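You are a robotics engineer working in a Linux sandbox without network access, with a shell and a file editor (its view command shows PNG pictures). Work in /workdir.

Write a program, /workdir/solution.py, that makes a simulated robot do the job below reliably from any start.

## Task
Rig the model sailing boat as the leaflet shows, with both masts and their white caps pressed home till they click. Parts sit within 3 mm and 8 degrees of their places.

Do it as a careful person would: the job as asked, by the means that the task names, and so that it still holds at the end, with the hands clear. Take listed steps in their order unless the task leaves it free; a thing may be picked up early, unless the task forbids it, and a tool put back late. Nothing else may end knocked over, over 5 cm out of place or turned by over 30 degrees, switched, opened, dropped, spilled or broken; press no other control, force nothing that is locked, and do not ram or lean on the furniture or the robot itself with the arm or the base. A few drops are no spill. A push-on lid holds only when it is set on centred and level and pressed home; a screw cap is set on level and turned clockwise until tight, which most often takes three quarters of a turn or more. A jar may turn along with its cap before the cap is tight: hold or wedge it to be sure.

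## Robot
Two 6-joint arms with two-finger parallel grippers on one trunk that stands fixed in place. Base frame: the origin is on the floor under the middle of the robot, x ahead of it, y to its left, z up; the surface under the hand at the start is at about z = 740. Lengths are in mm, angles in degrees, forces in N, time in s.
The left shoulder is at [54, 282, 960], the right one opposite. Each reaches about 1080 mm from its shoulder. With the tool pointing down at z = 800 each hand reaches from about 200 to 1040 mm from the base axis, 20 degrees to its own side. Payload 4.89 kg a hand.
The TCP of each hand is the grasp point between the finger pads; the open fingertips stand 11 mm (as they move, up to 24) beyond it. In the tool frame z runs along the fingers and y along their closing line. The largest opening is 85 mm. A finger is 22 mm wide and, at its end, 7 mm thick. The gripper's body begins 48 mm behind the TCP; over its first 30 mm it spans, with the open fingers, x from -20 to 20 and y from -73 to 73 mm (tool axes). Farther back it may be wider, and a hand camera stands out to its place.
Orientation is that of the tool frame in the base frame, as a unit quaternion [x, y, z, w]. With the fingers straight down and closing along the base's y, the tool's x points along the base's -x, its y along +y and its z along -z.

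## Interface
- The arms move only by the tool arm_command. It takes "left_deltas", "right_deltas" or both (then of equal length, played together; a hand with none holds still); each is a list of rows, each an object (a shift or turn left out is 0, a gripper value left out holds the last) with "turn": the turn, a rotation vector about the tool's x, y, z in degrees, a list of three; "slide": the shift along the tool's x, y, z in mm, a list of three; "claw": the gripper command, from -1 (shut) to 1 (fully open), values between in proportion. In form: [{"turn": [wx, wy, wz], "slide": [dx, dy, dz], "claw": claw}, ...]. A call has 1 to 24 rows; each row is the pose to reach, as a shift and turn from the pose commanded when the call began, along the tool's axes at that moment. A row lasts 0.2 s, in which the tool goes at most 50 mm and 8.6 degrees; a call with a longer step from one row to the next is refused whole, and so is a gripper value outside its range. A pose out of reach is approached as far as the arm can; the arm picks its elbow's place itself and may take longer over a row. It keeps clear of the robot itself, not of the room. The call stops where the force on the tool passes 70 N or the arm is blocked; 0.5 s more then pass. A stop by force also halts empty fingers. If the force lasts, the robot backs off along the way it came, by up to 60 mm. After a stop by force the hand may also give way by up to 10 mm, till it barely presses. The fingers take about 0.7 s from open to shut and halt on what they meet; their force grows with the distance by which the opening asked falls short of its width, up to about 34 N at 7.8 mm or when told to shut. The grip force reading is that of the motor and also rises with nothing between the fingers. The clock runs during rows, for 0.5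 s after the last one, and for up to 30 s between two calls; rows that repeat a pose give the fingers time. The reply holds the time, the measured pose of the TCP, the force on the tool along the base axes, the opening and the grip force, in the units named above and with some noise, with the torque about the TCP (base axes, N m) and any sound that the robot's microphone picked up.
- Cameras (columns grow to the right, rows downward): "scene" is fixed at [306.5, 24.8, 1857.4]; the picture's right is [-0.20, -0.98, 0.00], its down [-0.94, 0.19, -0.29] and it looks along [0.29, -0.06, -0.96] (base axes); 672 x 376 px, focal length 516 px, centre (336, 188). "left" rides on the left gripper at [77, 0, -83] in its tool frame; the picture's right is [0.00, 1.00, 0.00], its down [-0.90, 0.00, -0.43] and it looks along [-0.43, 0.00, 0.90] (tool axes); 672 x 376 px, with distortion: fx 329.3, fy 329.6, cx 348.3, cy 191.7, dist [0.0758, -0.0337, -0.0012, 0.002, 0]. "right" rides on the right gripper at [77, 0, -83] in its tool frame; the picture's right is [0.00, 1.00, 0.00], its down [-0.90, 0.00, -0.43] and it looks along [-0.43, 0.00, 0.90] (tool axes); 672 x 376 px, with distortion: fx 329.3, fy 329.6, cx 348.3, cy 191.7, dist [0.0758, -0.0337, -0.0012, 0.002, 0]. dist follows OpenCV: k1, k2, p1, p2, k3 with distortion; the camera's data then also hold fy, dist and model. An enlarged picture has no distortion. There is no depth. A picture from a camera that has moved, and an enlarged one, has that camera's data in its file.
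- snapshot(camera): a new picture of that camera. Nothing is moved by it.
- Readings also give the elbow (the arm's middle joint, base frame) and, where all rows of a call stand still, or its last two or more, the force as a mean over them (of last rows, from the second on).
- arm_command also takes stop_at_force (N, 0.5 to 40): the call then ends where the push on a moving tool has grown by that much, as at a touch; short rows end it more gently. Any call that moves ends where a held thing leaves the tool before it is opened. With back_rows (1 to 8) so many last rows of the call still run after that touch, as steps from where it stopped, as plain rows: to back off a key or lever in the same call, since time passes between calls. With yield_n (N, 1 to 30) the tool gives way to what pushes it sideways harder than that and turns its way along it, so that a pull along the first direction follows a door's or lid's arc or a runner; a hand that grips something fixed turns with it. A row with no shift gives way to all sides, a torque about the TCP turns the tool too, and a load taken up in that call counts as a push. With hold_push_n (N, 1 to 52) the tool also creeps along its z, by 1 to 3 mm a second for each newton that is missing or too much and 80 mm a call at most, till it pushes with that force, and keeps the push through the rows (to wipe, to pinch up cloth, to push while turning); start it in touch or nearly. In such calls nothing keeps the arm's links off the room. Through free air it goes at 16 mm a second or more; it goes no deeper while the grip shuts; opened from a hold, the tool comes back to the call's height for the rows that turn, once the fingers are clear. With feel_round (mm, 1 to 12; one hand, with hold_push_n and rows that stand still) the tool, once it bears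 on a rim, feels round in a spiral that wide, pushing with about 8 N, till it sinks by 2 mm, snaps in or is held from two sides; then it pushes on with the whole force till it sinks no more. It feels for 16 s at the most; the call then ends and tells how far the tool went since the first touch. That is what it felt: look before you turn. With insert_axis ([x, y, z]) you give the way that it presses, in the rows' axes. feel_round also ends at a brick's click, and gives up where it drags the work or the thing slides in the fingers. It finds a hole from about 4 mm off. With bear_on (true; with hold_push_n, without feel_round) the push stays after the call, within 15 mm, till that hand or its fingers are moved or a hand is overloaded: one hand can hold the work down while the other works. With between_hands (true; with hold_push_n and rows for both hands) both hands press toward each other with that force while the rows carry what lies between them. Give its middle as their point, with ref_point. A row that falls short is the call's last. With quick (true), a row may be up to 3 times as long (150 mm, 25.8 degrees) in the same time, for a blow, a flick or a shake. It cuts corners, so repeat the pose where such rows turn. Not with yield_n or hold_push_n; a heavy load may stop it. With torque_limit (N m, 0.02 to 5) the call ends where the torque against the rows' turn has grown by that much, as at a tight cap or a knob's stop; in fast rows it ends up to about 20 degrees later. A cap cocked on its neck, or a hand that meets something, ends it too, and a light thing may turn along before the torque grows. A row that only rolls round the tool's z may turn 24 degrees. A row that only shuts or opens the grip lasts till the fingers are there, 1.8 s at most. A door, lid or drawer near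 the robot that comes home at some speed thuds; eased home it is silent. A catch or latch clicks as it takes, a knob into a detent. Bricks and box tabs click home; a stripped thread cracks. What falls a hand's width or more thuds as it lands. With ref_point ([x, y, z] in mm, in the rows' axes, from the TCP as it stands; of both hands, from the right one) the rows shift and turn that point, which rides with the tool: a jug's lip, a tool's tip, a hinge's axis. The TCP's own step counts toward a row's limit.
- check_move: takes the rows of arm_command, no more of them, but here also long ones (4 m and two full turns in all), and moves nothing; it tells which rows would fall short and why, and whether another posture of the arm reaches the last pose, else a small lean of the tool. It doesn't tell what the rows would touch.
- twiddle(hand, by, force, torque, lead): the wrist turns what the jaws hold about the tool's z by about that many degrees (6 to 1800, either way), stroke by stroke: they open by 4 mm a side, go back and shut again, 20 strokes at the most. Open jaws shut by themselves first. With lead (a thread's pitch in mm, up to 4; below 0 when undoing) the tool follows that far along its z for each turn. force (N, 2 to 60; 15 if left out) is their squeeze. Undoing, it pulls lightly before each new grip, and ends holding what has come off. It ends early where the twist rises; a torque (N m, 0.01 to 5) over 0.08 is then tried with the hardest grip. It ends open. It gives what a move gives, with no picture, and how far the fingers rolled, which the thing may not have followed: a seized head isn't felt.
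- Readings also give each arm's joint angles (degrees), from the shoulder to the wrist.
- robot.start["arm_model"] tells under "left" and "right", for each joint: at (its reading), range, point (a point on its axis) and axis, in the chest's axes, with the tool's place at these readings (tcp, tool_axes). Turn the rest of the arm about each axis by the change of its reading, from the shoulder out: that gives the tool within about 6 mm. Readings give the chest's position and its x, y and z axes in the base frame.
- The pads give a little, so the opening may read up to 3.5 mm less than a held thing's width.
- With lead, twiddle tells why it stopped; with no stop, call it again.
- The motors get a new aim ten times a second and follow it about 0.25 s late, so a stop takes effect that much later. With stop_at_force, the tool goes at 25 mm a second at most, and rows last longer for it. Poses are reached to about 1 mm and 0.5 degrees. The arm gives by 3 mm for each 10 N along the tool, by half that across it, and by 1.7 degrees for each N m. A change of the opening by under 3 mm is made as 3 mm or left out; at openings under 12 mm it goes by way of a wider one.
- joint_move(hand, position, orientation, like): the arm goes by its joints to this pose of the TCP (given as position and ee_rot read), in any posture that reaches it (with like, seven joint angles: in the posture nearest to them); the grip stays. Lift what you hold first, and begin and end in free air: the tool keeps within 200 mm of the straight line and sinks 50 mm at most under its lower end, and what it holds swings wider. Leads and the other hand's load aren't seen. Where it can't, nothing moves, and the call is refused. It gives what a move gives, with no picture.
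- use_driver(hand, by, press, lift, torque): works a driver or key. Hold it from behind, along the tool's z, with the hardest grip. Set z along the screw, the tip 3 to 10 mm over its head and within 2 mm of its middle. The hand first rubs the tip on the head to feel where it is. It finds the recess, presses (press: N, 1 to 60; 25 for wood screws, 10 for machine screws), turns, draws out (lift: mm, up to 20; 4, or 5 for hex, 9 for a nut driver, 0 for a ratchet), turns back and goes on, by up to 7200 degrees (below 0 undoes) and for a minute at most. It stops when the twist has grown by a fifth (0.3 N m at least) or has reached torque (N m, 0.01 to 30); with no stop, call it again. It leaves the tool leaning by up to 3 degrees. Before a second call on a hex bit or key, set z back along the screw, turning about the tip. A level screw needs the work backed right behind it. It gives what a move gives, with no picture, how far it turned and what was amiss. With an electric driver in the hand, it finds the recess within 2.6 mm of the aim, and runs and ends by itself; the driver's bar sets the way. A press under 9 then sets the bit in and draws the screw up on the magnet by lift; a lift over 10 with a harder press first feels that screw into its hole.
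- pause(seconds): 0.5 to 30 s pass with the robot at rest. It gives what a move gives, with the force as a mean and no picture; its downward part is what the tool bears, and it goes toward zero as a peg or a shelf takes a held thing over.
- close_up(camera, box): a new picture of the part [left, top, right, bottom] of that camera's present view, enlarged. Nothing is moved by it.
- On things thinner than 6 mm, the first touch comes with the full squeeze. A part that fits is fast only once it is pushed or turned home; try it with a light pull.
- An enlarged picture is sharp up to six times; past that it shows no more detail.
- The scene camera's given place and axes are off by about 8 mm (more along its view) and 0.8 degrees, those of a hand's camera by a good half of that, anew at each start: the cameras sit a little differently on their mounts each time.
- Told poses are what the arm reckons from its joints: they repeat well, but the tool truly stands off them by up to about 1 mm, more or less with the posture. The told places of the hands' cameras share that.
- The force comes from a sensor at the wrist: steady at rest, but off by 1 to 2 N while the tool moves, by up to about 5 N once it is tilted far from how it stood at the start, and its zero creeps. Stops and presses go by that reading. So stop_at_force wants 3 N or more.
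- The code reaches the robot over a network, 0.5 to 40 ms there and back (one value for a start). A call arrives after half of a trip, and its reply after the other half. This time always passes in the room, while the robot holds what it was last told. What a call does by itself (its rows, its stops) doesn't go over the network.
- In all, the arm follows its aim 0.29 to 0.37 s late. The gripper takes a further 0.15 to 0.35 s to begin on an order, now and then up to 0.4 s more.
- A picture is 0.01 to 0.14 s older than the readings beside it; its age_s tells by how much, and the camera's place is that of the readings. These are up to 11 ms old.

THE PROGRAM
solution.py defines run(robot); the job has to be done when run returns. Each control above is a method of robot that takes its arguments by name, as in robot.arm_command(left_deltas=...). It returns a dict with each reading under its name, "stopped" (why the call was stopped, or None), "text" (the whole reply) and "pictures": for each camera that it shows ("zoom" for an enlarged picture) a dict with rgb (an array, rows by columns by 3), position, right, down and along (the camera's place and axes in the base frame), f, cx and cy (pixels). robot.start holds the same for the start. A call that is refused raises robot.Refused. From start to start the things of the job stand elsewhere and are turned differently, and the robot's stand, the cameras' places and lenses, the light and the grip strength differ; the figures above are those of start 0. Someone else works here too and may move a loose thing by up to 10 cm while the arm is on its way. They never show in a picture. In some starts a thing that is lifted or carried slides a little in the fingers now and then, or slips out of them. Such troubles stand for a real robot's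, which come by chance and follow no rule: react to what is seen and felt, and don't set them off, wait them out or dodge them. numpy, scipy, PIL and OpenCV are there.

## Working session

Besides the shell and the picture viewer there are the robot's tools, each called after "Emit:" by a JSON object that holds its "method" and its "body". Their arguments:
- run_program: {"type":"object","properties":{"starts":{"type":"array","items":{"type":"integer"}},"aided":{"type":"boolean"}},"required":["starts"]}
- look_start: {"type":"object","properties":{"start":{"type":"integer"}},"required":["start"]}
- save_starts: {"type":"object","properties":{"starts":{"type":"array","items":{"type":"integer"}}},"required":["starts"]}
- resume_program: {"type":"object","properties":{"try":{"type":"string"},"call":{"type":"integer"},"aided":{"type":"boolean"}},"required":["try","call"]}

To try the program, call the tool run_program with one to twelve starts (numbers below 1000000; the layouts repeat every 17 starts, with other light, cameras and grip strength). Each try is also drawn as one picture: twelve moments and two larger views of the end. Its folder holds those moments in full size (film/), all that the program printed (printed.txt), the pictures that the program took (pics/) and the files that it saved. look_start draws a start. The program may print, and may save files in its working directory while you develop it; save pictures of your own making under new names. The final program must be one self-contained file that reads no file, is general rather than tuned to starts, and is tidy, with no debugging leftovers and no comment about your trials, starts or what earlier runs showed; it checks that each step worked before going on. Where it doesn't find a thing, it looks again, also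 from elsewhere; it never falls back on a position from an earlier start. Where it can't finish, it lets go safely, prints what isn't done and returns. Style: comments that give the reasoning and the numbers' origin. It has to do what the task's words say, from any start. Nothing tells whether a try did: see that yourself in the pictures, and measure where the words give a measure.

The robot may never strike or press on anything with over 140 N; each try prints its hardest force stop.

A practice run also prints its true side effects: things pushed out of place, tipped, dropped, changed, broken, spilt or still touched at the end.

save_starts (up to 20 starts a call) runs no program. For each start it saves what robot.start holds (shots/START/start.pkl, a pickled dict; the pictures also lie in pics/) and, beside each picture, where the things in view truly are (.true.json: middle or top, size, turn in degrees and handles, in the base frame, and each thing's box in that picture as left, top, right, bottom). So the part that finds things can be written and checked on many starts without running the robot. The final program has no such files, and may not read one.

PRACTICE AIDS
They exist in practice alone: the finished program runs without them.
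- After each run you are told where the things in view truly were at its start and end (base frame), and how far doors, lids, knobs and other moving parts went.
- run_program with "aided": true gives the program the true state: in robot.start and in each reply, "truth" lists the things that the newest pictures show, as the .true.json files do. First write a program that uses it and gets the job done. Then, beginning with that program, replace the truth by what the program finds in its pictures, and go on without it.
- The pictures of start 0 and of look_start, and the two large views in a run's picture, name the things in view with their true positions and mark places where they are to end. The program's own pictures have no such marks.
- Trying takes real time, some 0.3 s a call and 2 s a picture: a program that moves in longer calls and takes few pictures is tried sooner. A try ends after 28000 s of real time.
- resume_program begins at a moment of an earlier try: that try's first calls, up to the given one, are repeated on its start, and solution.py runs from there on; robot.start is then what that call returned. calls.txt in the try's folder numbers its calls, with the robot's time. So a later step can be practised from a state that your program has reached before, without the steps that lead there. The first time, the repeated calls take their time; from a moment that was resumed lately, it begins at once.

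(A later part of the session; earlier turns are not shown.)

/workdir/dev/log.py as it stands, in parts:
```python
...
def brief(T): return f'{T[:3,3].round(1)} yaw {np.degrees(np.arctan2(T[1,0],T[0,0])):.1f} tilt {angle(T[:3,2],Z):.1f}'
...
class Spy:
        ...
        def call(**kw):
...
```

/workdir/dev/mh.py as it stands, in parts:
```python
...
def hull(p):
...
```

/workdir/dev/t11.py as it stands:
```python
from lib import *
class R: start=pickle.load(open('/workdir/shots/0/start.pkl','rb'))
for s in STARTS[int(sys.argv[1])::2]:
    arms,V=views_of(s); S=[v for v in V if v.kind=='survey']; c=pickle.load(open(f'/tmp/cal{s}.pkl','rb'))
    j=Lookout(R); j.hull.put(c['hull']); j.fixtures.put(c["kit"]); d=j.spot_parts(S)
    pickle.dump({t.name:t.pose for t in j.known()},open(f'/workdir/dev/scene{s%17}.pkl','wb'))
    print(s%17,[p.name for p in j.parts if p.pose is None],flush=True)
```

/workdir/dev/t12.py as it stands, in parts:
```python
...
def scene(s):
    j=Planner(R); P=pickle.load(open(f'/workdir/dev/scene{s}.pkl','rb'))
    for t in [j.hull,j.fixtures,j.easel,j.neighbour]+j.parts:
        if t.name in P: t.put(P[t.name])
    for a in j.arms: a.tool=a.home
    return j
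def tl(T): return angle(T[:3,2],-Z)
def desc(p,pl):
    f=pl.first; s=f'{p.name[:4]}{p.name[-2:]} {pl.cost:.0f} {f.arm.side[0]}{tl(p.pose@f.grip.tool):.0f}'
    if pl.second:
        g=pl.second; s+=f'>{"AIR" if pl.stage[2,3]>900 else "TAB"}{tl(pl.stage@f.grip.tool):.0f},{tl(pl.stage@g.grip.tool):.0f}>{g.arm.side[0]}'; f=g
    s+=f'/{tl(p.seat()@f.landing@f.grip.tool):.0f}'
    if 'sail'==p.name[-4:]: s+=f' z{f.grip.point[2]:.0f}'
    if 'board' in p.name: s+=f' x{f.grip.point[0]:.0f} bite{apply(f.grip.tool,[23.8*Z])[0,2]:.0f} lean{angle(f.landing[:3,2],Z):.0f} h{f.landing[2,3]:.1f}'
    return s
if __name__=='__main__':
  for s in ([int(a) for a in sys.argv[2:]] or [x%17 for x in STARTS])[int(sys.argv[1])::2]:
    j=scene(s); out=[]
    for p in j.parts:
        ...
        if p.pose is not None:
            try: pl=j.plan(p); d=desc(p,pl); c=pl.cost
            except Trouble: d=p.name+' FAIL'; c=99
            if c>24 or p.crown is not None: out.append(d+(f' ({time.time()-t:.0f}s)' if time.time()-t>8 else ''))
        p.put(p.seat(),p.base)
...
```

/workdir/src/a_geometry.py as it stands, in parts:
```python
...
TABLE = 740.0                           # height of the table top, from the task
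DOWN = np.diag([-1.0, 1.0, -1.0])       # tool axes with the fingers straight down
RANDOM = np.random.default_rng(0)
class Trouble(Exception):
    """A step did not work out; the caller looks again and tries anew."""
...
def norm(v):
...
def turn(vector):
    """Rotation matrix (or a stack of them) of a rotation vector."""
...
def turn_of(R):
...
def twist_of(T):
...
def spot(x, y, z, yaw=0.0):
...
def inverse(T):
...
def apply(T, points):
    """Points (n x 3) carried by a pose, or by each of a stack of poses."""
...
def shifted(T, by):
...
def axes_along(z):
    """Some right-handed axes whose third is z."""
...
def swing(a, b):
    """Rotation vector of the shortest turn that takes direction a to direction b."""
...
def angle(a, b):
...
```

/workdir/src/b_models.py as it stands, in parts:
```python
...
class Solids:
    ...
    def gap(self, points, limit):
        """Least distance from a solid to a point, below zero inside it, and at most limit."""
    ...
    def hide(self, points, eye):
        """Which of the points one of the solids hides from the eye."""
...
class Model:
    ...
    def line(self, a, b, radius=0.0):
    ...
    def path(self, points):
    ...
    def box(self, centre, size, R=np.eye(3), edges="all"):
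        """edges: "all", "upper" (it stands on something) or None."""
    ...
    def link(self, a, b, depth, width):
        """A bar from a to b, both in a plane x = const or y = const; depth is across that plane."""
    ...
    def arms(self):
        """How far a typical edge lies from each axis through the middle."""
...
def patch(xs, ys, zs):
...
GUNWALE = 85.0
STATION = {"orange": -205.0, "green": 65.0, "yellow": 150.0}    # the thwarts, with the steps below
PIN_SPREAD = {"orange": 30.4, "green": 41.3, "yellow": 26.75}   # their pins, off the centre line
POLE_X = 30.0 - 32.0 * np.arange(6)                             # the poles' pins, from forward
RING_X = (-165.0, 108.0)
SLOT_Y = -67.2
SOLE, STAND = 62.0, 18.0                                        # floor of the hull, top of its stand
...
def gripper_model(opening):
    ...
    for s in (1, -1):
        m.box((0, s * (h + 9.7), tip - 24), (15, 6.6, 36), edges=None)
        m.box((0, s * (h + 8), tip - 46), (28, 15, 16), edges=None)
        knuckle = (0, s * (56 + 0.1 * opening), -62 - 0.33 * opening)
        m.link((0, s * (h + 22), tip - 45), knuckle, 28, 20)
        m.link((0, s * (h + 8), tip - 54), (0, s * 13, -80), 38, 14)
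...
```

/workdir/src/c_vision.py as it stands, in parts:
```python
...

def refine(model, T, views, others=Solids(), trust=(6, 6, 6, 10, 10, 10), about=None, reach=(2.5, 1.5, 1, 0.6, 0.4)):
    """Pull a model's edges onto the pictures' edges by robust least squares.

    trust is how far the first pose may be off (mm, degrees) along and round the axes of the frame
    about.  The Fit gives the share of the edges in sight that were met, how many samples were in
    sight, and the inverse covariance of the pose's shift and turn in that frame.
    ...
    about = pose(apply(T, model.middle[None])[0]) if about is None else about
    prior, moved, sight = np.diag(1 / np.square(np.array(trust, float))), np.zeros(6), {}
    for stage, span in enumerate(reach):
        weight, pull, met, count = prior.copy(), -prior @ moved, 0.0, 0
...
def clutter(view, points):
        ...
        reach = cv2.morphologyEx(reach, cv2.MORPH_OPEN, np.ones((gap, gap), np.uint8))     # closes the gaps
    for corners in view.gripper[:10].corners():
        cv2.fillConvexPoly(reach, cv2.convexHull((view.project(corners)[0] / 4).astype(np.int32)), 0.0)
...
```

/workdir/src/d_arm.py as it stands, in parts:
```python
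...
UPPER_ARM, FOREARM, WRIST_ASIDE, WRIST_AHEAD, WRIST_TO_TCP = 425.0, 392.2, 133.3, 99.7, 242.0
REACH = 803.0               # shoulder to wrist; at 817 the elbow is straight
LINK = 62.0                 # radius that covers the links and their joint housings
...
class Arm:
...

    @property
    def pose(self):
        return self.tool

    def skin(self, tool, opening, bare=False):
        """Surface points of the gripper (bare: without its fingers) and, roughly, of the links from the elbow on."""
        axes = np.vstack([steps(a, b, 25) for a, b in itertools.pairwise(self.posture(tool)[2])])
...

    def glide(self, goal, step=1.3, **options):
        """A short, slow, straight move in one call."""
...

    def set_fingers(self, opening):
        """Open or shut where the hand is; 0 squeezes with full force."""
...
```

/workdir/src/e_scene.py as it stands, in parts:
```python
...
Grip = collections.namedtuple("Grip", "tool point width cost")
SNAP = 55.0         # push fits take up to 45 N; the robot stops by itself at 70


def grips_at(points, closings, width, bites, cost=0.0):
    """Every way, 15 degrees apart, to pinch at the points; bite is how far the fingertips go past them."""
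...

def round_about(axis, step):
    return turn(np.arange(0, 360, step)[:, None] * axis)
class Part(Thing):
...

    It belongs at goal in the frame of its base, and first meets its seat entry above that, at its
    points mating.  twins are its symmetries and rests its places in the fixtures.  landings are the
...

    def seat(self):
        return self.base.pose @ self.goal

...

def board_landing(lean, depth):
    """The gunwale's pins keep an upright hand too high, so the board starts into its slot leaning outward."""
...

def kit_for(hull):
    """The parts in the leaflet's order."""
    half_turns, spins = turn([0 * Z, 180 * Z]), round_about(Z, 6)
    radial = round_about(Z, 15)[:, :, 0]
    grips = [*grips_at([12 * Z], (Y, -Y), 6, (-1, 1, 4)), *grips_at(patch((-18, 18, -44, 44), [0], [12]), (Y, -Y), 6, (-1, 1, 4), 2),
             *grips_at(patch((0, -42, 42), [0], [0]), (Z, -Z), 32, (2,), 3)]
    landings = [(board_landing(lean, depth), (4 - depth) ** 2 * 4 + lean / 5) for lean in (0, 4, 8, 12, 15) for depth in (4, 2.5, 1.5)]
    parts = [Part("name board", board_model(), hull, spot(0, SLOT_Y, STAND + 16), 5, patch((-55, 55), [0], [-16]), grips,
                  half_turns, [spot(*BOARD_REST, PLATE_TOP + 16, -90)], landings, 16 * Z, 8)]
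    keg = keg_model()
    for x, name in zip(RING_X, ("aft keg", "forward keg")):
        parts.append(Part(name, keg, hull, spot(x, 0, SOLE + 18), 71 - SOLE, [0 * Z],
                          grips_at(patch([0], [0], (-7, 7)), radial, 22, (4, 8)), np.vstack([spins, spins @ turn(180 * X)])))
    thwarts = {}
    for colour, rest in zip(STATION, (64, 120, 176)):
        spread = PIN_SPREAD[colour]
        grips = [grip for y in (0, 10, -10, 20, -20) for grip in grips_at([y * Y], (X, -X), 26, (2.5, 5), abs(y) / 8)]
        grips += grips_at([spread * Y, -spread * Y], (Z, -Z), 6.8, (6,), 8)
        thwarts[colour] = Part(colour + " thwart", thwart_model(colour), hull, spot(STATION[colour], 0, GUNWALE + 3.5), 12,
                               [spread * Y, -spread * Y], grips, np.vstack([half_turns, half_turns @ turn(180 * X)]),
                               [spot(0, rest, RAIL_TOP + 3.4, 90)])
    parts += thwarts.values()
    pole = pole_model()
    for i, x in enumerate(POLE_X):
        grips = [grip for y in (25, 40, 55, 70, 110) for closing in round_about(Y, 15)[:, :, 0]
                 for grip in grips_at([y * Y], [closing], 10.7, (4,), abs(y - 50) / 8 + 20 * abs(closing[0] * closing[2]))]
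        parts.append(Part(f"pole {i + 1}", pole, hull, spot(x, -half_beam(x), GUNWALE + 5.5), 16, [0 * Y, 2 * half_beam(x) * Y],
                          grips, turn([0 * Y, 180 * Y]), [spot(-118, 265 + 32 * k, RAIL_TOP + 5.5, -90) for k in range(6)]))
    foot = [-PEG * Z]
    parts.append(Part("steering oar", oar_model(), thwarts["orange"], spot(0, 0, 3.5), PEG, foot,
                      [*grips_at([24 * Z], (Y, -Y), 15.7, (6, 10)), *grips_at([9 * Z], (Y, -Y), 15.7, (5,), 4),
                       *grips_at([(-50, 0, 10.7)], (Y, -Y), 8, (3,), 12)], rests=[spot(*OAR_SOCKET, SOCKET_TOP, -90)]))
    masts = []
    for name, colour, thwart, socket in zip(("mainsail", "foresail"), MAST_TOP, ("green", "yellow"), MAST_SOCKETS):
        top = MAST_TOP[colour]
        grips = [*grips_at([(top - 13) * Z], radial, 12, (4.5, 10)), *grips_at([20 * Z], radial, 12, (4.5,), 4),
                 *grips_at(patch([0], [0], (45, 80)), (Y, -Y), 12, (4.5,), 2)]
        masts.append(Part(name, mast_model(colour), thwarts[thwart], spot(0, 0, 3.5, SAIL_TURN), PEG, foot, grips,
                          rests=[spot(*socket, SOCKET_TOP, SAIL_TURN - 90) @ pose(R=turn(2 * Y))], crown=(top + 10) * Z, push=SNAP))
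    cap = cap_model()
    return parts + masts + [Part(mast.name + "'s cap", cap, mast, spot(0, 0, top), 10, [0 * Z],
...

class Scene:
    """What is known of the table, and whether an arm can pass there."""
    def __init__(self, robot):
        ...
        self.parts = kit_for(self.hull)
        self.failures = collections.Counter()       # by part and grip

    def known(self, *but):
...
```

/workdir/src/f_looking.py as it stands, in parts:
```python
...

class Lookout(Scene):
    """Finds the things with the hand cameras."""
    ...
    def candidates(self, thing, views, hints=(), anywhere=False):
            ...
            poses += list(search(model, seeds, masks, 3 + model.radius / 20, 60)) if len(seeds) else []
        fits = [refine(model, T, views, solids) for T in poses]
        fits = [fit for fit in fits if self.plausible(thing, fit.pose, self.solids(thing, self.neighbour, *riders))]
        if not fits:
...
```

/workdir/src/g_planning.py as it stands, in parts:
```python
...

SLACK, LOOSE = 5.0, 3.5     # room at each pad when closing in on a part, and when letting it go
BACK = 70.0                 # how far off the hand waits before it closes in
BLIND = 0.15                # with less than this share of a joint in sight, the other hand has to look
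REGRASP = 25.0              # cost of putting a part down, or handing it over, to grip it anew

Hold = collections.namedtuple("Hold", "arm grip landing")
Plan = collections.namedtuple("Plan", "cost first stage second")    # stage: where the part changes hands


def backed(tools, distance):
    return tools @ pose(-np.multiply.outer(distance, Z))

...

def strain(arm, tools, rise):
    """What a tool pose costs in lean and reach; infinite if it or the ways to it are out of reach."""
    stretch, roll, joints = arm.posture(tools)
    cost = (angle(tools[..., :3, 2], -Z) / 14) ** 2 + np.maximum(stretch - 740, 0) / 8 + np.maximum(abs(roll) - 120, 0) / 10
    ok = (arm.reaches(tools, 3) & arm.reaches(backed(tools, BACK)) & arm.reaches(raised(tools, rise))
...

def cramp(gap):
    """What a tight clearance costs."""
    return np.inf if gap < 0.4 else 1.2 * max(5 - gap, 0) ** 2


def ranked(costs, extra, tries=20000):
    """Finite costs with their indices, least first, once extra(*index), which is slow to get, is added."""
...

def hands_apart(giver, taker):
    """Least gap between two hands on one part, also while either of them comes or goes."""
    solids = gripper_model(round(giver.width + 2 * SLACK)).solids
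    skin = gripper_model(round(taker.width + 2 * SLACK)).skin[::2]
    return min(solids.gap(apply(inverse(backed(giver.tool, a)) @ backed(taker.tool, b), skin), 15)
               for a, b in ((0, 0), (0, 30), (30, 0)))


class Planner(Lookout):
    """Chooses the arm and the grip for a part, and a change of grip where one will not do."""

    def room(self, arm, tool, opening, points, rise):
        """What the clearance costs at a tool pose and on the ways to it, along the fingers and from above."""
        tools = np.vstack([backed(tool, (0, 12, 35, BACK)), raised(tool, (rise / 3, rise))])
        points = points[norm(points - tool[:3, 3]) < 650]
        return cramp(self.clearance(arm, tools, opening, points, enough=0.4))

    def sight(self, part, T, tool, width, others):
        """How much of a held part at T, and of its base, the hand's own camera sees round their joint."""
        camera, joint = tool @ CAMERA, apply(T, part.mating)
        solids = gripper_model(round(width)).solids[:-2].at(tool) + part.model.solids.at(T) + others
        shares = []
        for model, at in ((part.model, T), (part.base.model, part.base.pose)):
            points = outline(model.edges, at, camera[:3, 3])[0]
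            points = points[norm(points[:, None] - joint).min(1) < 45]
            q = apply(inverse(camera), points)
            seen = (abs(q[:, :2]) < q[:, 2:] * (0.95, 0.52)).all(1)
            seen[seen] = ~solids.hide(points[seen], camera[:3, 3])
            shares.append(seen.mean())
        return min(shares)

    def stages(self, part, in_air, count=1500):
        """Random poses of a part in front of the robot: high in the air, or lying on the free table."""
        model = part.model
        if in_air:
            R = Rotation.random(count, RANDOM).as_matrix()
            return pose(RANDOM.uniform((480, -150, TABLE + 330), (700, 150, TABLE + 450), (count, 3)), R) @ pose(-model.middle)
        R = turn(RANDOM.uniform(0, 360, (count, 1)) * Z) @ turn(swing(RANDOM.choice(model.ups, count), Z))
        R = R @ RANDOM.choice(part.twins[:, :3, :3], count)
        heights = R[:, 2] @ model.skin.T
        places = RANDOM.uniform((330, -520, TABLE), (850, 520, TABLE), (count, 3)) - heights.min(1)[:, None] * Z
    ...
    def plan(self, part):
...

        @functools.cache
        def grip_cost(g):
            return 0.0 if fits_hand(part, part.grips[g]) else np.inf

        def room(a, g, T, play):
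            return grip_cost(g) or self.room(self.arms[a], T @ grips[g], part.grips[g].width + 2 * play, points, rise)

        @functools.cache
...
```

```bash
cd /workdir && python3 - <<'E'
def sub(p,*pairs):
    p='src/'+p; s=open(p).read()
    for a,b in zip(pairs[::2],pairs[1::2]):
        assert s.count(a)==1,(p,a,s.count(a)); s=s.replace(a,b)
    open(p,'w').write(s)
open('dev/sub.py','w').write('''def sub(p,*pairs):
    p='/workdir/src/'+p; s=open(p).read()
    for a,b in zip(pairs[::2],pairs[1::2]):
        assert s.count(a)==1,(p,a,s.count(a)); s=s.replace(a,b)
    open(p,'w').write(s)
def cut(p,a,b,new):
    p='/workdir/src/'+p; s=open(p).read(); i=s.index(a); j=len(s) if b is None else s.index(b,i); open(p,'w').write(s[:i]+new+s[j:])
''')
import sys; sys.path.insert(0,'dev'); from sub import cut
sub('b_models.py','''        m.box((0, s * (h + 9.7), tip - 24), (15, 6.6, 36), edges=None)
        m.box((0, s * (h + 8), tip - 46), (28, 15, 16), edges=None)
''','''        m.box((0, s * (h + 10), tip - 24), (15, 7, 36), edges=None)
        m.box((0, s * (h + 8), tip - 47), (27, 14, 16), edges=None)
        m.link((0, s * (h + 13), tip - 43), (0, s * (h + 26), tip - 50.5), 27, 8)
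''','m.link((0, s * (h + 22), tip - 45), knuckle, 28, 20)','m.link((0, s * (h + 21), tip - 52), knuckle, 27, 20)')
sub('c_vision.py','view.gripper[:10]','view.gripper[:12]',
'''about=None, reach=(2.5, 1.5, 1, 0.6, 0.4)):''','''about=None, expected=None,
           reach=(2.5, 1.5, 1, 0.6, 0.4)):''',
'''    trust is how far the first pose may be off (mm, degrees) along and round the axes of the frame
    about.  The Fit''','''    trust is how far the expected pose (or T) may be off (mm, degrees) along and round the axes of the
    frame about.  The Fit''',
'''    prior, moved, sight = np.diag(1 / np.square(np.array(trust, float))), np.zeros(6), {}
''','''    moved = np.zeros(6) if expected is None else twist_of(inverse(about) @ T @ inverse(expected) @ about)
    prior, sight = np.diag(1 / np.square(np.array(trust, float))), {}
''')
cut('d_arm.py','    def glide(','    def set_fingers','''    def glide(self, *goals, step=1.3, **options):
        """A short, slow move by straight legs, in one call."""
        legs = list(itertools.pairwise((self.tool,) + goals))
        step = max(step, sum(norm(b[:3, 3] - a[:3, 3]) for a, b in legs) / (23 - len(legs)))
        spin = max(2.5, sum(norm(turn_of(a[:3, :3].T @ b[:3, :3])) for a, b in legs) / 8)
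        return self.send([T for a, b in legs for T in self.between(a, b, step, spin)][:23] + [goals[-1]], **options)

''')
cut('e_scene.py','def grips_at','def round_about','''def grips_at(points, closings, width, bites, cost=0.0, asides=(0,)):
    """Every way, 15 degrees apart, to pinch at the points.

    bite is how far the fingertips go past the point, aside how far it lies off the pads' middle line.
    """
    for point, closing, bite, aside, around in itertools.product(points, closings, bites, asides, range(0, 360, 15)):
        z = turn(around * closing) @ axes_along(closing)[:, 0]
        R = np.column_stack([np.cross(closing, z), closing, z])
        yield Grip(pose(point + R @ (aside, 0, bite - fingertip(width)), R), np.array(point, float), width,
                   cost + 0.3 * (max(bites) - bite))


''')
cut('e_scene.py','    It belongs at goal','    def seat(self)','''    It belongs at goal in the frame of its base and is let go at landing from there.  It first meets
    its seat entry above that, at its points mating.  twins are its symmetries and rests its places
    in the fixtures.  A part with a crown can be pushed home by that point; one that clicks has to be.
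    """

    def __init__(self, name, model, base, goal, entry, mating, grips, twins=(np.eye(3),), rests=(),
                 landing=np.eye(4), crown=None, clicks=False):
        super().__init__(name, model)
        self.base, self.goal, self.entry, self.mating = base, goal, entry, np.array(mating, float)
        self.grips, self.twins, self.rests = list(grips), pose(R=twins), rests
        self.landings = landing @ (self.twins if len(twins) <= 4 else self.twins[::5])
        self.crown, self.clicks = crown, clicks
        self.grip = None                        # how it is held
        self.clicked = self.done = False
        self.failures = collections.Counter()   # by the grips' id

''')
cut('e_scene.py','def board_landing','class Scene:','''def kit_for(hull):
    """The parts in the leaflet's order."""
    half_turns, spins = turn([0 * Z, 180 * Z]), round_about(Z, 6)
    radial, corners = round_about(Z, 15)[:, :, 0], (-7, 7)

    # The slot is so close under the hull's side that the hand must lean outward by 6 degrees and hold
    # the board by its end, where the finger passes between two pins.  The board drops the last 4 mm.
    grips = [*grips_at(patch((-49, 49), [0], [14]), (Y, -Y), 6, (2.5,)),
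             *grips_at(patch((0, -42, 42), [0], [0]), (Z, -Z), 32, (2,), 3)]
    landing = pose((0, 0.4, 4 - 16), turn(6 * X)) @ pose(16 * Z)
    parts = [Part("name board", board_model(), hull, spot(0, SLOT_Y, STAND + 16), 7, patch((-55, 55), [0], [-16]), grips,
                  half_turns, [spot(*BOARD_REST, PLATE_TOP + 16, -90)], landing, 16 * Z)]

    # What is round and lies on its side is stood up by a slanting hand, with the pads' corners.
    keg = keg_model()
    grips = [*grips_at([7 * Z, -7 * Z], radial, 22, (4, 8)), *grips_at([0 * Z], radial, 22, (5,), 4, corners + (0,))]
    for x, name in zip(RING_X, ("aft keg", "forward keg")):
        parts.append(Part(name, keg, hull, spot(x, 0, SOLE + 18), 71 - SOLE, [0 * Z], grips, np.vstack([spins, spins @ turn(180 * X)])))

    thwarts = {}
    for colour, rest in zip(STATION, (64, 120, 176)):
        spread = PIN_SPREAD[colour]
        grips = [grip for y in (0, 10, -10, 20, -20) for grip in grips_at([y * Y], (X, -X), 26, (2.5, 5), abs(y) / 8)]
        grips += grips_at([0 * Z], (Y, -Y), 2 * spread + 16, (2.5, 5), 3) if spread < 31 else []
        grips += grips_at([spread * Y, -spread * Y], (Z, -Z), 6.8, (6,), 8)
        thwarts[colour] = Part(colour + " thwart", thwart_model(colour), hull, spot(STATION[colour], 0, GUNWALE + 3.5), 12,
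                               [spread * Y, -spread * Y], grips, np.vstack([half_turns, half_turns @ turn(180 * X)]),
                               [spot(0, rest, RAIL_TOP + 3.4, 90)])
    parts += thwarts.values()

    pole = pole_model()
    grips = [grip for y in (25, 40, 55, 70, 110) for closing in round_about(Y, 15)[:, :, 0]
             for grip in grips_at([y * Y], [closing], 10.7, (4,), abs(y - 50) / 8 + 40 * abs(closing[0] * closing[2]))]
    for i, x in enumerate(POLE_X):
        parts.append(Part(f"pole {i + 1}", pole, hull, spot(x, -half_beam(x), GUNWALE + 5.5), 16, [0 * Y, 2 * half_beam(x) * Y],
                          grips, turn([0 * Y, 180 * Y]), [spot(-118, 265 + 32 * k, RAIL_TOP + 5.5, -90) for k in range(6)]))

    foot = [-PEG * Z]
    grips = [*grips_at([24 * Z], (Y, -Y), 15.7, (6, 10)), *grips_at([9 * Z], (Y, -Y), 15.7, (5,), 4),
             *grips_at([(-50, 0, 10.7)], round_about(turn(-13 * Y) @ X, 30) @ Y, 8, (3,), 12),
             *grips_at([-16 * Z], (X, -X), PEG_WIDTH, (3,), 8)]
    parts.append(Part("steering oar", oar_model(), thwarts["orange"], spot(0, 0, 3.5), PEG, foot, grips,
                      rests=[spot(*OAR_SOCKET, SOCKET_TOP, -90)]))

    # Only the masthead and the collar are free of the sail.
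    masts = []
    for name, colour, thwart, socket in zip(("mainsail", "foresail"), MAST_TOP, ("green", "yellow"), MAST_SOCKETS):
        top = MAST_TOP[colour]
        grips = [*grips_at([(top - 13) * Z], radial, 12, (4, 10)), *grips_at([5.5 * Z], radial, 15, (4.5,)),
                 *grips_at([(top - 10) * Z], radial, 12, (3.3,), 30, corners), *grips_at([5.5 * Z], radial, 15, (4,), 30, corners)]
        masts.append(Part(name, mast_model(colour), thwarts[thwart], spot(0, 0, 3.5, SAIL_TURN), PEG, foot, grips,
                          rests=[spot(*socket, SOCKET_TOP, SAIL_TURN - 90) @ pose(R=turn(2 * Y))], crown=(top + 10) * Z, clicks=True))

    cap = cap_model()
    grips = [*grips_at([8 * Z], radial, 18, (3, 5.5)), *grips_at([8 * Z], radial, 18, (4.5,), 4, corners)]
    return parts + masts + [Part(mast.name + "'s cap", cap, mast, spot(0, 0, top), 10, [0 * Z], grips, spins, crown=19 * Z, clicks=True)
                            for mast, top in zip(masts, MAST_TOP.values())]


''')
sub('e_scene.py','SNAP = 55.0         # push fits take up to 45 N; the robot stops by itself at 70\n','','        self.failures = collections.Counter()       # by part and grip\n','')
sub('f_looking.py','''        fits = [refine(model, T, views, solids) for T in poses]
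''','''        fits = [settled(model, refine(model, T, views, solids), views, solids) for T in poses]
''','''class Lookout(Scene):''','''def settled(model, fit, views, solids):
    """Most things rest level: take a nearly level fit as level unless the pictures speak against it."""
    ups = np.vstack([model.ups, -model.ups]) @ fit.pose[:3, :3].T
    up = ups[ups[:, 2].argmax()]
    if angle(up, Z) > 9:
        return fit
    middle = apply(fit.pose, [model.middle])[0]
    level = refine(model, pose(middle, turn(swing(up, Z))) @ shifted(fit.pose, -middle), views, solids, (2, 2, 2, 0.1, 0.1, 4))
    return level if level.support > fit.support - 0.03 else fit


class Lookout(Scene):''')
cut('g_planning.py','SLACK, LOOSE','def backed','''SLACK, LOOSE = 5.0, 3.5     # room at each pad when closing in on a part, and when letting it go
BACK = 70.0                 # how far off the hand waits before it closes in
RISE = 25.0                 # how far over its entry a part arrives and leaves
REGRASP = 40.0              # cost of putting a part down, or handing it over, to grip it anew

Hold = collections.namedtuple("Hold", "arm grip landing")
# With a stage, the first hold only takes the part there: onto the table or, with a second hold, to the other hand.
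Plan = collections.namedtuple("Plan", "cost first stage second")


''')
cut('g_planning.py','def cramp','def ranked','''def cramp(gap):
    """What a tight clearance costs; the models are good to a millimetre, and close moves stop at a touch."""
    return np.inf if gap < -0.8 else max(4 - gap, 0) ** 2 + 60 * max(0.6 - gap, 0)


''')
cut('g_planning.py','def hands_apart',None,'''def hands_apart(giver, taker):
    """Least gap between two hands on one part, also while either of them comes or goes."""
    solids = gripper_model(round(giver.width + 2 * SLACK)).solids
    skin = gripper_model(round(taker.width + 2 * SLACK)).skin[::2]
    return min(solids.gap(apply(inverse(backed(giver.tool, a)) @ backed(taker.tool, b), skin), 40)
               for a, b in ((0, 0), (0, 40), (40, 0)))


def room(scene, arm, tool, opening, points, rise):
    """What the clearance costs at a tool pose and on the ways to it, along the fingers and from above."""
    tools = np.vstack([backed(tool, (0, 12, 35, BACK)), raised(tool, (rise / 3, rise))])
    return cramp(scene.clearance(arm, tools, opening, points[norm(points - tool[:3, 3]) < 650], enough=-0.8))


class Planner:
    """Chooses the arm and the grip for one part, and a change of grip where one will not do.

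    Options are indexed by arm (a, b), grip (g, h), landing (t) and stage (s).
    """

    def __init__(self, scene, part):
        self.scene, self.part, self.arms = scene, part, scene.arms
        self.points, self.solids, self.rise = scene.skin(part), scene.solids(part), part.entry + RISE
        self.grips = part.grips + ([part.grip._replace(tool=inverse(part.offset))] if part.held else [])
        self.tools, self.landings = np.array([grip.tool for grip in self.grips]), part.seat() @ part.landings
        for name in ("grip_cost", "pick_cost", "place_cost"):
            setattr(self, name, functools.cache(getattr(self, name)))
        # The risks that go with a grip count half at the pick and half at the seat.
        risks = np.array([grip.cost + 12 * part.failures[tuple(grip.point)] for grip in self.grips]) / 2
        self.picks = np.array([strain(arm, part.pose @ self.tools, self.rise) + risks for arm in self.arms])
        self.places = np.array([strain(arm, self.landings @ self.tools[:, None], self.rise) + risks[:, None] for arm in self.arms])
        if part.held:
            self.picks[:] = np.inf
            self.picks[self.arms.index(part.carrier), -1] = 0

    def grip_cost(self, g):
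        return 0.0 if g == len(self.part.grips) or fits_hand(self.part, self.grips[g]) else np.inf

    def room(self, a, g, T, play=SLACK):
        return self.grip_cost(g) or room(self.scene, self.arms[a], T @ self.tools[g], self.grips[g].width + 2 * play, self.points, self.rise)

    def pick_cost(self, a, g):
        return 0.0 if self.part.held else self.room(a, g, self.part.pose)

    def place_cost(self, a, g, t):
        cost = self.room(a, g, self.landings[t], LOOSE)
        return cost + (np.isfinite(cost) and self.blindness(g, raised(self.landings[t], self.part.entry + 9)))

    def blindness(self, g, T):
        """What it costs that the hand's camera sees little of the part at T or of its seat, or sees them side on."""
        part, tool = self.part, T @ self.tools[g]
        eye, joint = (tool @ CAMERA)[:3, 3], apply(T, part.mating)
        solids = gripper_model(round(self.grips[g].width)).solids[:-2].at(tool) + part.model.solids.at(T) + self.solids
        cost = max(angle(eye - joint.mean(0), Z) - 50, 0) * 2
        for model, at in ((part.model, T), (part.base.model, part.base.pose)):
            points = outline(model.edges, at, eye)[0]
            points = points[norm(points[:, None] - joint).min(1) < 45]
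            q = apply(inverse(tool @ CAMERA), points)
            seen = (abs(q[:, :2]) < q[:, 2:] * (0.95, 0.52)).all(1)
            cost += 250 * max(0.2 - np.sum(~solids.hide(points[seen], eye)) / len(points), 0)
        return cost

    def hold(self, a, g, t=None):
        return Hold(self.arms[a], self.grips[g], None if t is None else self.part.landings[t])

    def assorted(self, costs, extra):
        """A few of the best options for each arm and each point of the part, with their costs."""
        points, found = np.array([grip.point for grip in self.grips]), []
        for a, point in itertools.product(range(2), np.unique(points, axis=0)):
            some, grips = np.full(costs.shape, np.inf), {}
            some[a, (points == point).all(1)] = costs[a, (points == point).all(1)]
            for cost, index in ranked(some, extra, 1200):
                grips.setdefault(index[1], (cost, index))
                if len(grips) == 8:
                    break
            found += grips.values()
        return sorted(found)[:48]

    def on_the_table(self, avoid=NOWHERE, count=1500):
        """Random poses in which the part rests steadily on a free stretch of the table."""
        model = self.part.model
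        R = turn(RANDOM.uniform(0, 360, (count, 1)) * Z) @ turn(swing(RANDOM.choice(model.ups, count), Z))
        R = R @ RANDOM.choice(self.part.twins[:, :3, :3], count)
        heights = R[:, 2] @ model.skin.T
        stages = pose(RANDOM.uniform((330, -520, TABLE), (850, 520, TABLE), (count, 3)) - heights.min(1)[:, None] * Z, R)
        skins = apply(stages, model.skin[::len(model.skin) // 40])
        free = cKDTree(np.vstack([self.points, avoid])[:, :2]).query(skins[..., :2])[0].min(1) > 40
        steady = np.ptp(heights, axis=1) < 2 * np.ptp(model.skin, axis=0).min()
        return stages[free & steady & self.scene.on_table(skins.reshape(-1, 3), 60).reshape(count, -1).all(1)]

    def in_the_air(self, count=1500):
        """Random poses in front of the robot, above the masts."""
        places = RANDOM.uniform((450, -150, TABLE + 330), (680, 150, TABLE + 430), (count, 3))
        return pose(places, Rotation.random(count, RANDOM).as_matrix()) @ pose(-self.part.model.middle)

    def strains(self, options, stages, share=1.0):
        return np.array([cost + share * strain(self.arms[a], stages @ self.tools[g], self.rise)
                         for cost, (a, g, *_) in options]).reshape(len(options), len(stages))

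    def direct(self):
        def extra(a, g, t):
            return self.pick_cost(a, g) + (np.isfinite(self.pick_cost(a, g)) and self.place_cost(a, g, t))

        for cost, index in ranked(self.picks[..., None] + self.places, extra, 6000):
            return Plan(cost, self.hold(*index), None, None)

    def by_the_table(self, gives, takes):
        stages = self.on_the_table()
        rest = functools.cache(lambda a, g, s: self.room(a, g, stages[s]))
        costs = self.strains(gives, stages)[:, None] + self.strains(takes, stages) + REGRASP
        for cost, (i, _, s) in ranked(costs, lambda i, j, s: rest(*gives[i][1], s) + rest(*takes[j][1][:2], s), 6000):
            return Plan(cost, self.hold(*gives[i][1]), stages[s], None)

    def by_the_other_hand(self, gives, takes):
        stages = self.in_the_air()
        costs = self.strains(gives, stages, 0.3)[:, None] + self.strains(takes, stages, 0.3) + REGRASP
        for i, j in np.ndindex(costs.shape[:2]):
            (a, g), (b, h, _) = gives[i][1], takes[j][1]
            costs[i, j] += np.inf if a == b else cramp(hands_apart(self.grips[g], self.grips[h]) / 4 - 2)

        def extra(i, j, s):
            (a, g), (b, h, _) = gives[i][1], takes[j][1]
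            ends = [(self.arms[a], stages[s] @ self.tools[g]), (self.arms[b], stages[s] @ self.tools[h])]
            return sum(cramp(self.scene.clearance(arm, backed(tool, (0, BACK)), 40, np.vstack([self.points, other.skin(at, 40, bare=True)])) - 26)
                       for (arm, tool), (other, at) in (ends, ends[::-1]))

        for cost, (i, j, s) in ranked(costs, extra, 600):
            return Plan(cost, self.hold(*gives[i][1]), stages[s], self.hold(*takes[j][1]))

    def aside(self, avoid=NOWHERE):
        """Just put the part down somewhere free, where it is easier to get at."""
        gives, stages = self.assorted(self.picks, self.pick_cost), self.on_the_table(avoid)
        upturned = angle(stages[:, :3, 2], Z) / 10
        for cost, (i, s) in ranked(self.strains(gives, stages) + upturned, lambda i, s: self.room(*gives[i][1], stages[s]), 3000):
            return Plan(cost, self.hold(*gives[i][1]), stages[s], None)
        raise Trouble(f"no way was found to grip the {self.part.name}")

    def best(self):
        plans = [self.direct()]
        if not plans[0] or plans[0].cost > REGRASP + 10:
            gives, takes = self.assorted(self.picks, self.pick_cost), self.assorted(self.places, self.place_cost)
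            if not takes:
                raise Trouble(f"the {self.part.name}'s place is out of reach or blocked")
            plans.append(self.by_the_table(gives, takes))
            if self.part.model.radius > SMALL:
                plans.append(self.by_the_other_hand(gives, takes))
        return min(filter(None, plans), key=lambda plan: plan.cost, default=None) or self.aside()
''')
sub('e_scene.py','''    def seat(self):
''','''    @property
    def held(self):
        return isinstance(self.carrier, Arm)

    def seat(self):
''',"# by the grips' id","# by the point gripped")
E
cd dev && python3 - <<'E'
s=open('t12.py').read()
s=s.replace('j=Planner(R)','j=Lookout(R)').replace('pl=j.plan(p)','pl=Planner(j,p).best()').replace("    if pl.second:","    if pl.stage is not None and not pl.second: return s+f'>TAB{tl(pl.stage@f.grip.tool):.0f} up{angle(pl.stage[:3,2],Z):.0f}'\n    if pl.second:")
s=s.replace("s+=f' z{f.grip.point[2]:.0f}'","s+=f' z{pl.first.grip.point[2]:.0f}c{pl.first.grip.cost:.0f}'").replace(" bite{apply(f.grip.tool,[23.8*Z])[0,2]:.0f} lean{angle(f.landing[:3,2],Z):.0f} h{f.landing[2,3]:.1f}","")
s=s.replace("    for a in j.arms: a.tool","    if j.hull.pose[0,3]>830: j.hull.put(shifted(j.hull.pose,(820-j.hull.pose[0,3])*X))\n    for a in j.arms: a.tool")
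s=s.replace("except Trouble: d=p.name+' FAIL'","except Trouble as e: d=p.name+' FAIL '+str(e)[-7:]").replace("c>24 or p.crown is not None","c>20")
open('t12.py','w').write(s)
E
export OMP_NUM_THREADS=1 && (timeout 560 python3 t11.py 0 > /tmp/a0.txt 2>&1 &) ; timeout 560 python3 t11.py 1 > /tmp/a1.txt 2>&1; sleep 15; cat /tmp/a0.txt /tmp/a1.txt | tr '\n' ' '
```

```text
0 [] 2 [] 4 [] 7 [] 10 [] 12 [] 1 [] 3 [] 5 [] 8 [] 11 [] 14 [] 
```

```bash
cd /workdir/dev && export OMP_NUM_THREADS=1 && (timeout 560 python3 t12.py 0 > /tmp/a0.txt 2>&1 &) ; timeout 560 python3 t12.py 1 > /tmp/a1.txt 2>&1; sleep 10; cat /tmp/a0.txt /tmp/a1.txt
```

```text
0 forweg 119 r31/60 (37s) | mainil 47 r2>AIR51,40>l/0 z6c0 (26s)
2 mainil 66 r4>AIR49,41>l/0 z6c30 (21s)
4 mainil 54 r14>AIR28,47>l/0 z6c0 (17s) | foreil 49 r0>AIR53,37>l/0 z6c0 (32s)
7 mainil 48 r5>AIR55,40>l/15 z6c0 (12s) | foreil 46 r15>AIR38,28>l/15 z6c0 (10s) | foresail's cap FAIL l's cap
10 mainil 46 l5>AIR33,42>r/15 z6c0 (26s)
12 mainil 70 r36>AIR29,31>l/0 z6c0 (17s) | foreil 44 r14>AIR29,31>l/0 z6c0 (11s)
1 name board FAIL blocked | aft keg FAIL aft keg (63s) | steear 57 l32>AIR19,23>r/15 | mainil 47 l0>AIR32,43>r/15 z6c0 (24s) | foreil 50 l10>AIR45,32>r/30 z6c0 (14s) | mainap 36 l14/75 | foresail's cap FAIL l's cap (23s)
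3 forward keg FAIL ard keg (92s) | pole 1 24 r15/15 | pole 2 24 r15/15 | pole 3 26 r15/15 | foreil 90 l44>AIR31,15>r/0 z6c30 (13s) | foreap 61 l60/60 (31s)
5 foreap 42 r30/30
8 mainil 46 r18>AIR31,46>l/0 z6c0 (23s) | foreil 73 r45>AIR13,33>l/0 z6c30 (20s) | foreap 23 r8/60
11 name board FAIL blocked | steear 61 l14>AIR26,26>r/41 (8s) | foreil 117 l16>TAB15 up90 (9s)
14 mainil 75 r15>AIR46,45>l/0 z6c30 (20s) | foreil 68 r16>AIR40,30>l/15 z6c30 (13s)
```

```bash
cd /workdir/dev && python3 - <<'E'
from sub import *
cut('g_planning.py','    def assorted(','    def on_the_table','''    def assorted(self, costs, extra):
        """The best two options, with their costs, for each arm, point of the part and slant against its axis."""
        kinds = np.column_stack([[grip.point for grip in self.grips], np.round(angle(self.tools[:, :3, 2], Z) / 15)])
        found = []
        for a, kind in itertools.product(range(2), np.unique(kinds, axis=0)):
            members = np.flatnonzero((kinds == kind).all(1))
            best = {}
            for cost, (i, *t) in ranked(costs[a, members], lambda i, *t: extra(a, members[i], *t), 60):
                best.setdefault(i, (cost, (a, members[i], *t)))
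                if len(best) == 2:
                    break
            found += best.values()
        return sorted(found)[:60]

''')
sub('g_planning.py','''def strain(arm, tools, rise):''','''def strain(arm, tools, rise, lean=14.0):''','''-Z) / 14) ** 2''','''-Z) / lean) ** 2''',
'''        self.picks = np.array([strain(arm, part.pose @ self.tools, self.rise) + risks for arm in self.arms])
        self.places = np.array([strain(arm, self.landings @ self.tools[:, None], self.rise) + risks[:, None] for arm in self.arms])
''','''        self.outlines = np.array([gripper_model(round(grip.width)).solids[[0, 1, -5, -4, -3, -2]].corners().reshape(-1, 3) for grip in self.grips])
        self.picks = np.array([strain(arm, part.pose @ self.tools, self.rise) + risks for arm in self.arms])
        self.picks[:, apply(part.pose @ self.tools, self.outlines)[..., 2].min(1) < TABLE - 1] = np.inf
        self.places = np.array([strain(arm, self.landings @ self.tools[:, None], self.rise, 10 if part.clicks else 14) + risks[:, None]
                                for arm in self.arms])
''','''    def strains(self, options, stages, share=1.0):
        return np.array([cost + share * strain(self.arms[a], stages @ self.tools[g], self.rise)
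                         for cost, (a, g, *_) in options]).reshape(len(options), len(stages))
''','''    def strains(self, options, stages, lean=14.0):
        """Cost of each option at each stage, as far as it is quick to get."""
        costs = np.zeros((len(options), len(stages)))
        for row, (cost, (a, g, *_)) in zip(costs, options):
            tools = stages @ self.tools[g]
            above = apply(tools, self.outlines[g])[..., 2].min(1) > TABLE
            row[:] = np.where(above, cost + strain(self.arms[a], tools, self.rise, lean), np.inf)
        return costs
''','self.strains(gives, stages, 0.3)[:, None] + self.strains(takes, stages, 0.3)','self.strains(gives, stages, 28)[:, None] + self.strains(takes, stages, 28)')
cut('g_planning.py','    def by_the_table','    def by_the_other','''    def by_the_table(self, gives, takes):
        stages = self.on_the_table()
        costs = self.strains(gives, stages) + self.strains(takes, stages).min(0) + REGRASP
        for cost, (i, s) in ranked(costs, lambda i, s: self.room(*gives[i][1], stages[s]), 3000):
            return Plan(cost, self.hold(*gives[i][1]), stages[s], None)

''')
sub('g_planning.py','''        self.outlines = np.array([gripper_model(round(grip.width)).solids[[0, 1, -5, -4, -3, -2]].corners().reshape(-1, 3) for grip in self.grips])
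''','''        self.outlines = np.array([extremes(round(grip.width)) for grip in self.grips])
''','def hands_apart','''@functools.cache
def extremes(opening):
    """Corners of the pads, the cable plug and the camera: where the gripper first meets a table."""
    return gripper_model(opening).solids[[0, 1, -3, -2]].corners().reshape(-1, 3)


def hands_apart''')
E
export OMP_NUM_THREADS=1; cat > t13.py <<'E'
from t12 import *
j=scene(11); p=j.parts[0]; P=Planner(j,p); print(j.hull.pose[:3,3],np.isfinite(P.places).sum())
for f in np.argsort(P.places,axis=None)[:6]:
    a,g,t=np.unravel_index(f,P.places.shape); T=P.landings[t]@P.tools[g]
    print(a,P.grips[g].point,P.places[a,g,t],P.grip_cost(g),j.clearance(j.arms[a],T[None],13,P.points),P.place_cost(a,g,t))
for s,k in((7,16),(1,16)):
    j=scene(s); print(brief(j.parts[k].pose),brief(j.parts[k-1].pose))
E
python3 t13.py;  (timeout 560 python3 t12.py 0 0 3 5 8 > /tmp/a0.txt 2>&1 &) ; timeout 560 python3 t12.py 1 0 3 5 8 > /tmp/a1.txt 2>&1; sleep 10; cat /tmp/a0.txt /tmp/a1.txt
```

```text
[820.   -25.29 740.23] 40
1 [49.  0. 14.] 9.12342111303969 0.0 -3.8374174707785595 inf
1 [-49.   0.  14.] 9.123421113039697 0.0 -3.8374174707785507 inf
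1 [-49.   0.  14.] 9.123421113039697 0.0 -3.8374174707785507 inf
1 [49.  0. 14.] 9.1234211130397 0.0 -3.8374174707785533 inf
0 [-49.   0.  14.] 10.256353193037576 0.0 -1.9794930905851134 inf
0 [49.  0. 14.] 10.256353193037576 0.0 -1.9794930905851182 inf
[ 827.7 -290.   757.6] yaw 71.0 tilt 180.0 [ 789.1 -245.9  740. ] yaw 66.7 tilt 0.0
[811.3 264.4 755.3] yaw -106.6 tilt 180.0 [654.  356.9 748.4] yaw -91.2 tilt 88.4
0 forweg 119 r31/60 (65s) | mainil 46 r2>AIR51,40>l/0 z6c0 (29s)
5 foreap 47 r30/30
3 forward keg FAIL ard keg (94s) | pole 1 24 r15/15 | pole 2 24 r15/15 | pole 3 26 r15/15 | foreil 89 l44>AIR19,26>r/0 z6c30 (19s) | foreap 54 l15>TAB15 up0 (17s)
8 mainil 45 r18>AIR38,37>l/0 z6c0 (22s) | foreil 72 r45>AIR21,24>l/0 z6c30 (17s) | foreap 40 r8/60
```

```bash
cd /workdir/dev && python3 - <<'E'
from sub import *
cut('g_planning.py','    def assorted(','    def on_the_table','''    def assorted(self, costs, extra):
        """The best option, with its cost, for each arm, point of the part, slant to its axis and side for the camera."""
        kinds = np.column_stack([[grip.point for grip in self.grips], np.round(angle(self.tools[:, :3, 2], Z) / 15),
                                 self.tools[:, 2, 0] > 0.01])
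        found = []
        for a, kind in itertools.product(range(2), np.unique(kinds, axis=0)):
            members = np.flatnonzero((kinds == kind).all(1))
            best = ranked(costs[a, members], lambda i, *t: extra(a, members[i], *t), 50)
            found += [(cost, (a, members[i], *t)) for cost, (i, *t) in itertools.islice(best, 1)]
        return sorted(found)

''')
sub('g_planning.py','BACK = 70.0 ','BACK = 60.0 ','self.by_the_other_hand(gives, takes)','self.by_the_other_hand(gives[:40], takes[:40])','self.by_the_table(gives, takes))','self.by_the_table(gives, takes[:40]))')
sub('d_arm.py','REACH = 803.0','REACH = 808.0')
s=open('t12.py').read().replace("(820-j.hull.pose[0,3])*X))","(815-j.hull.pose[0,3])*X)); j.parts[0].put(j.fixtures.pose@j.parts[0].rests[0]); [p.put(shifted(p.pose,(-200,0,0))) for p in j.parts[1:3] if abs(p.pose[0,3]-790)<40 and abs(p.pose[1,3])<250]")
s=s.replace("[int(sys.argv[1])::2]:\n    j=scene(s)","[int(sys.argv[1])::2]:\n    j=scene(s)")
open('t12.py','w').write(s)
E
export OMP_NUM_THREADS=1; (timeout 560 python3 t12.py 0 0 1 7 11 8 > /tmp/a0.txt 2>&1 &) ; timeout 560 python3 t12.py 1 0 1 7 11 8 > /tmp/a1.txt 2>&1; sleep 30; cat /tmp/a0.txt /tmp/a1.txt
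```

```text
0 forweg 119 r31/60 (137s) | mainil 46 r2>AIR51,40>l/0 z6c0 (32s)
7 mainil 48 r5>AIR45,52>l/15 z6c0 (23s) | foreil 46 r15>AIR38,27>l/15 z6c0 (23s) | foresail's cap FAIL l's cap (30s)
1 name board FAIL blocked | aft keg FAIL aft keg (103s) | steear 57 l41>AIR29,23>r/15 (9s) | mainil 47 l0>AIR32,43>r/15 z6c0 (23s) | foreil 53 l10>AIR48,42>r/15 z6c0 (19s) | mainap 63 l14/75 (23s) | foresail's cap FAIL l's cap (25s)
11 name board FAIL blocked | steear 60 l14>AIR24,28>r/41 (9s) | foreil 79 l31>AIR32,15>r/15 z6c30 (15s)
```

```bash
cd /workdir/dev && export OMP_NUM_THREADS=1; cat > t13.py <<'E'
from t12 import *
j=scene(11); p=j.parts[0]; P=Planner(j,p); print(j.hull.pose[:3,3],np.isfinite(P.places).sum())
for a in (0,1):
  for g in range(len(P.grips)):
    T=P.landings[0]@P.tools[g]
    if tl(T)<8 and apply(inverse(j.hull.pose),[T[:3,3]])[0,0]>0: print(a,T[:3,3],tl(T),j.arms[a].posture(T)[:2],j.arms[a].posture(backed(T,60))[:2],P.places[a,g,0],[j.clearance(j.arms[a],backed(T,d)[None],13,P.points) for d in (0,12,35,60)],P.place_cost(a,g,0))
j=scene(0); j.parts[0].put(j.parts[0].seat());j.parts[1].put(j.parts[1].seat()); p=j.parts[2]; P=Planner(j,p); t=time.time(); G=P.assorted(P.picks,P.pick_cost); t1=time.time(); K=P.assorted(P.places,P.place_cost); t2=time.time(); S=P.on_the_table(); print(brief(p.pose),len(G),len(K),len(S),t1-t,t2-t1)
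A=P.strains(G,S); B=P.strains(K[:40],S); up=abs(S[:,2,2])>.9
print(up.sum(),np.isfinite(B.min(0))[up].sum(),np.isfinite(A.min(0))[up].sum(),[(round(c),round(tl(p.pose@P.tools[i[1]]))) for c,i in G])
E
python3 t13.py
```

```text
[815.   -25.29 740.23] 48
0 [886.6   24.36 813.44] 5.947414897358294 (array(836.84), np.float64(-107.27428035018664)) (array(851.93), np.float64(-107.16540873872732)) inf [np.float64(1.2849312319991837), np.float64(4.7597171528248055), np.float64(9.97865906707915), np.float64(20.10035728207163)] 7.37159841497347
0 [886.6   24.36 813.44] 5.947414897358294 (array(836.84), np.float64(72.72571964981337)) (array(851.93), np.float64(72.83459126127269)) inf [np.float64(1.2849312319991824), np.float64(4.7597171528248055), np.float64(9.978659067079153), np.float64(20.10035728207163)] 7.3715984149734775
1 [886.6   24.36 813.44] 5.947414897358294 (array(858.27), np.float64(-71.11924024680827)) (array(873.), np.float64(-71.24388496194901)) inf [np.float64(1.2849312319991837), np.float64(4.7597171528248055), np.float64(9.97865906707915), np.float64(20.10035728207163)] 7.37159841497347
1 [886.6   24.36 813.44] 5.947414897358294 (array(858.27), np.float64(108.88075975319174)) (array(873.), np.float64(108.75611503805099)) inf [np.float64(1.2849312319991824), np.float64(4.7597171528248055), np.float64(9.978659067079153), np.float64(20.10035728207163)] 7.3715984149734775
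[ 692.9 -141.8  751.7] yaw 87.9 tilt 90.9 40 84 472 3.90045428276062 117.20553255081177
253 252 0 [(0, 3), (1, 3), (1, 3), (2, 13), (2, 16), (2, 16), (2, 3), (2, 3), (3, 16), (4, 3), (4, 14), (4, 14), (5, 3), (5, 3), (5, 3), (5, 3), (6, 14), (6, 14), (6, 14), (7, 3), (7, 16), (7, 16), (7, 31), (7, 14), (8, 31), (8, 16), (9, 31), (9, 14), (9, 14), (11, 14), (11, 14), (12, 20), (12, 14), (12, 14), (15, 20), (15, 20), (17, 20), (18, 20), (19, 33), (21, 20)]
```

```bash
cd /workdir/dev && export OMP_NUM_THREADS=1; cat > t13.py <<'E'
from t12 import *
j=scene(11); a=j.arms[0]; print(a.base, R.start['arm_model']['left']['point'][:3], R.start['arm_model']['left']['range'])
print(a.posture(pose((977,356,800),DOWN)))
for y in (0,100,200,282,400):
  print(y,[max(x for x in range(600,1100,2) if a.posture(pose((x,y,z),turn(l*Y)@DOWN))[0]<808) for z,l in((813,0),(813,6),(873,6),(1030,0))])
E
python3 t13.py
```

```text
[ 60.1 420.1 959.9] [[60.0, 420.0, 0.0], [54.0, 282.1, 0.0], [54.0, 282.1, 0.0]] [[-170.0, 170.0], [-95.0, 112.0], [0.0, 0.0], [2.0, 164.0], [-66.0, 273.0], [-170.0, 170.0], [-175.0, 175.0]]
(array(813.87), np.float64(4.339843180351695), array([[ 476.43,  451.7 , 1039.23],
       [ 867.5 ,  481.37, 1042.  ],
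       [ 877.59,  348.46, 1042.  ],
       [ 977.  ,  356.  , 1042.  ]]))
0 [868, 842, 830, 804]
100 [912, 886, 876, 852]
200 [944, 918, 906, 886]
282 [960, 934, 924, 904]
400 [970, 944, 934, 914]
```

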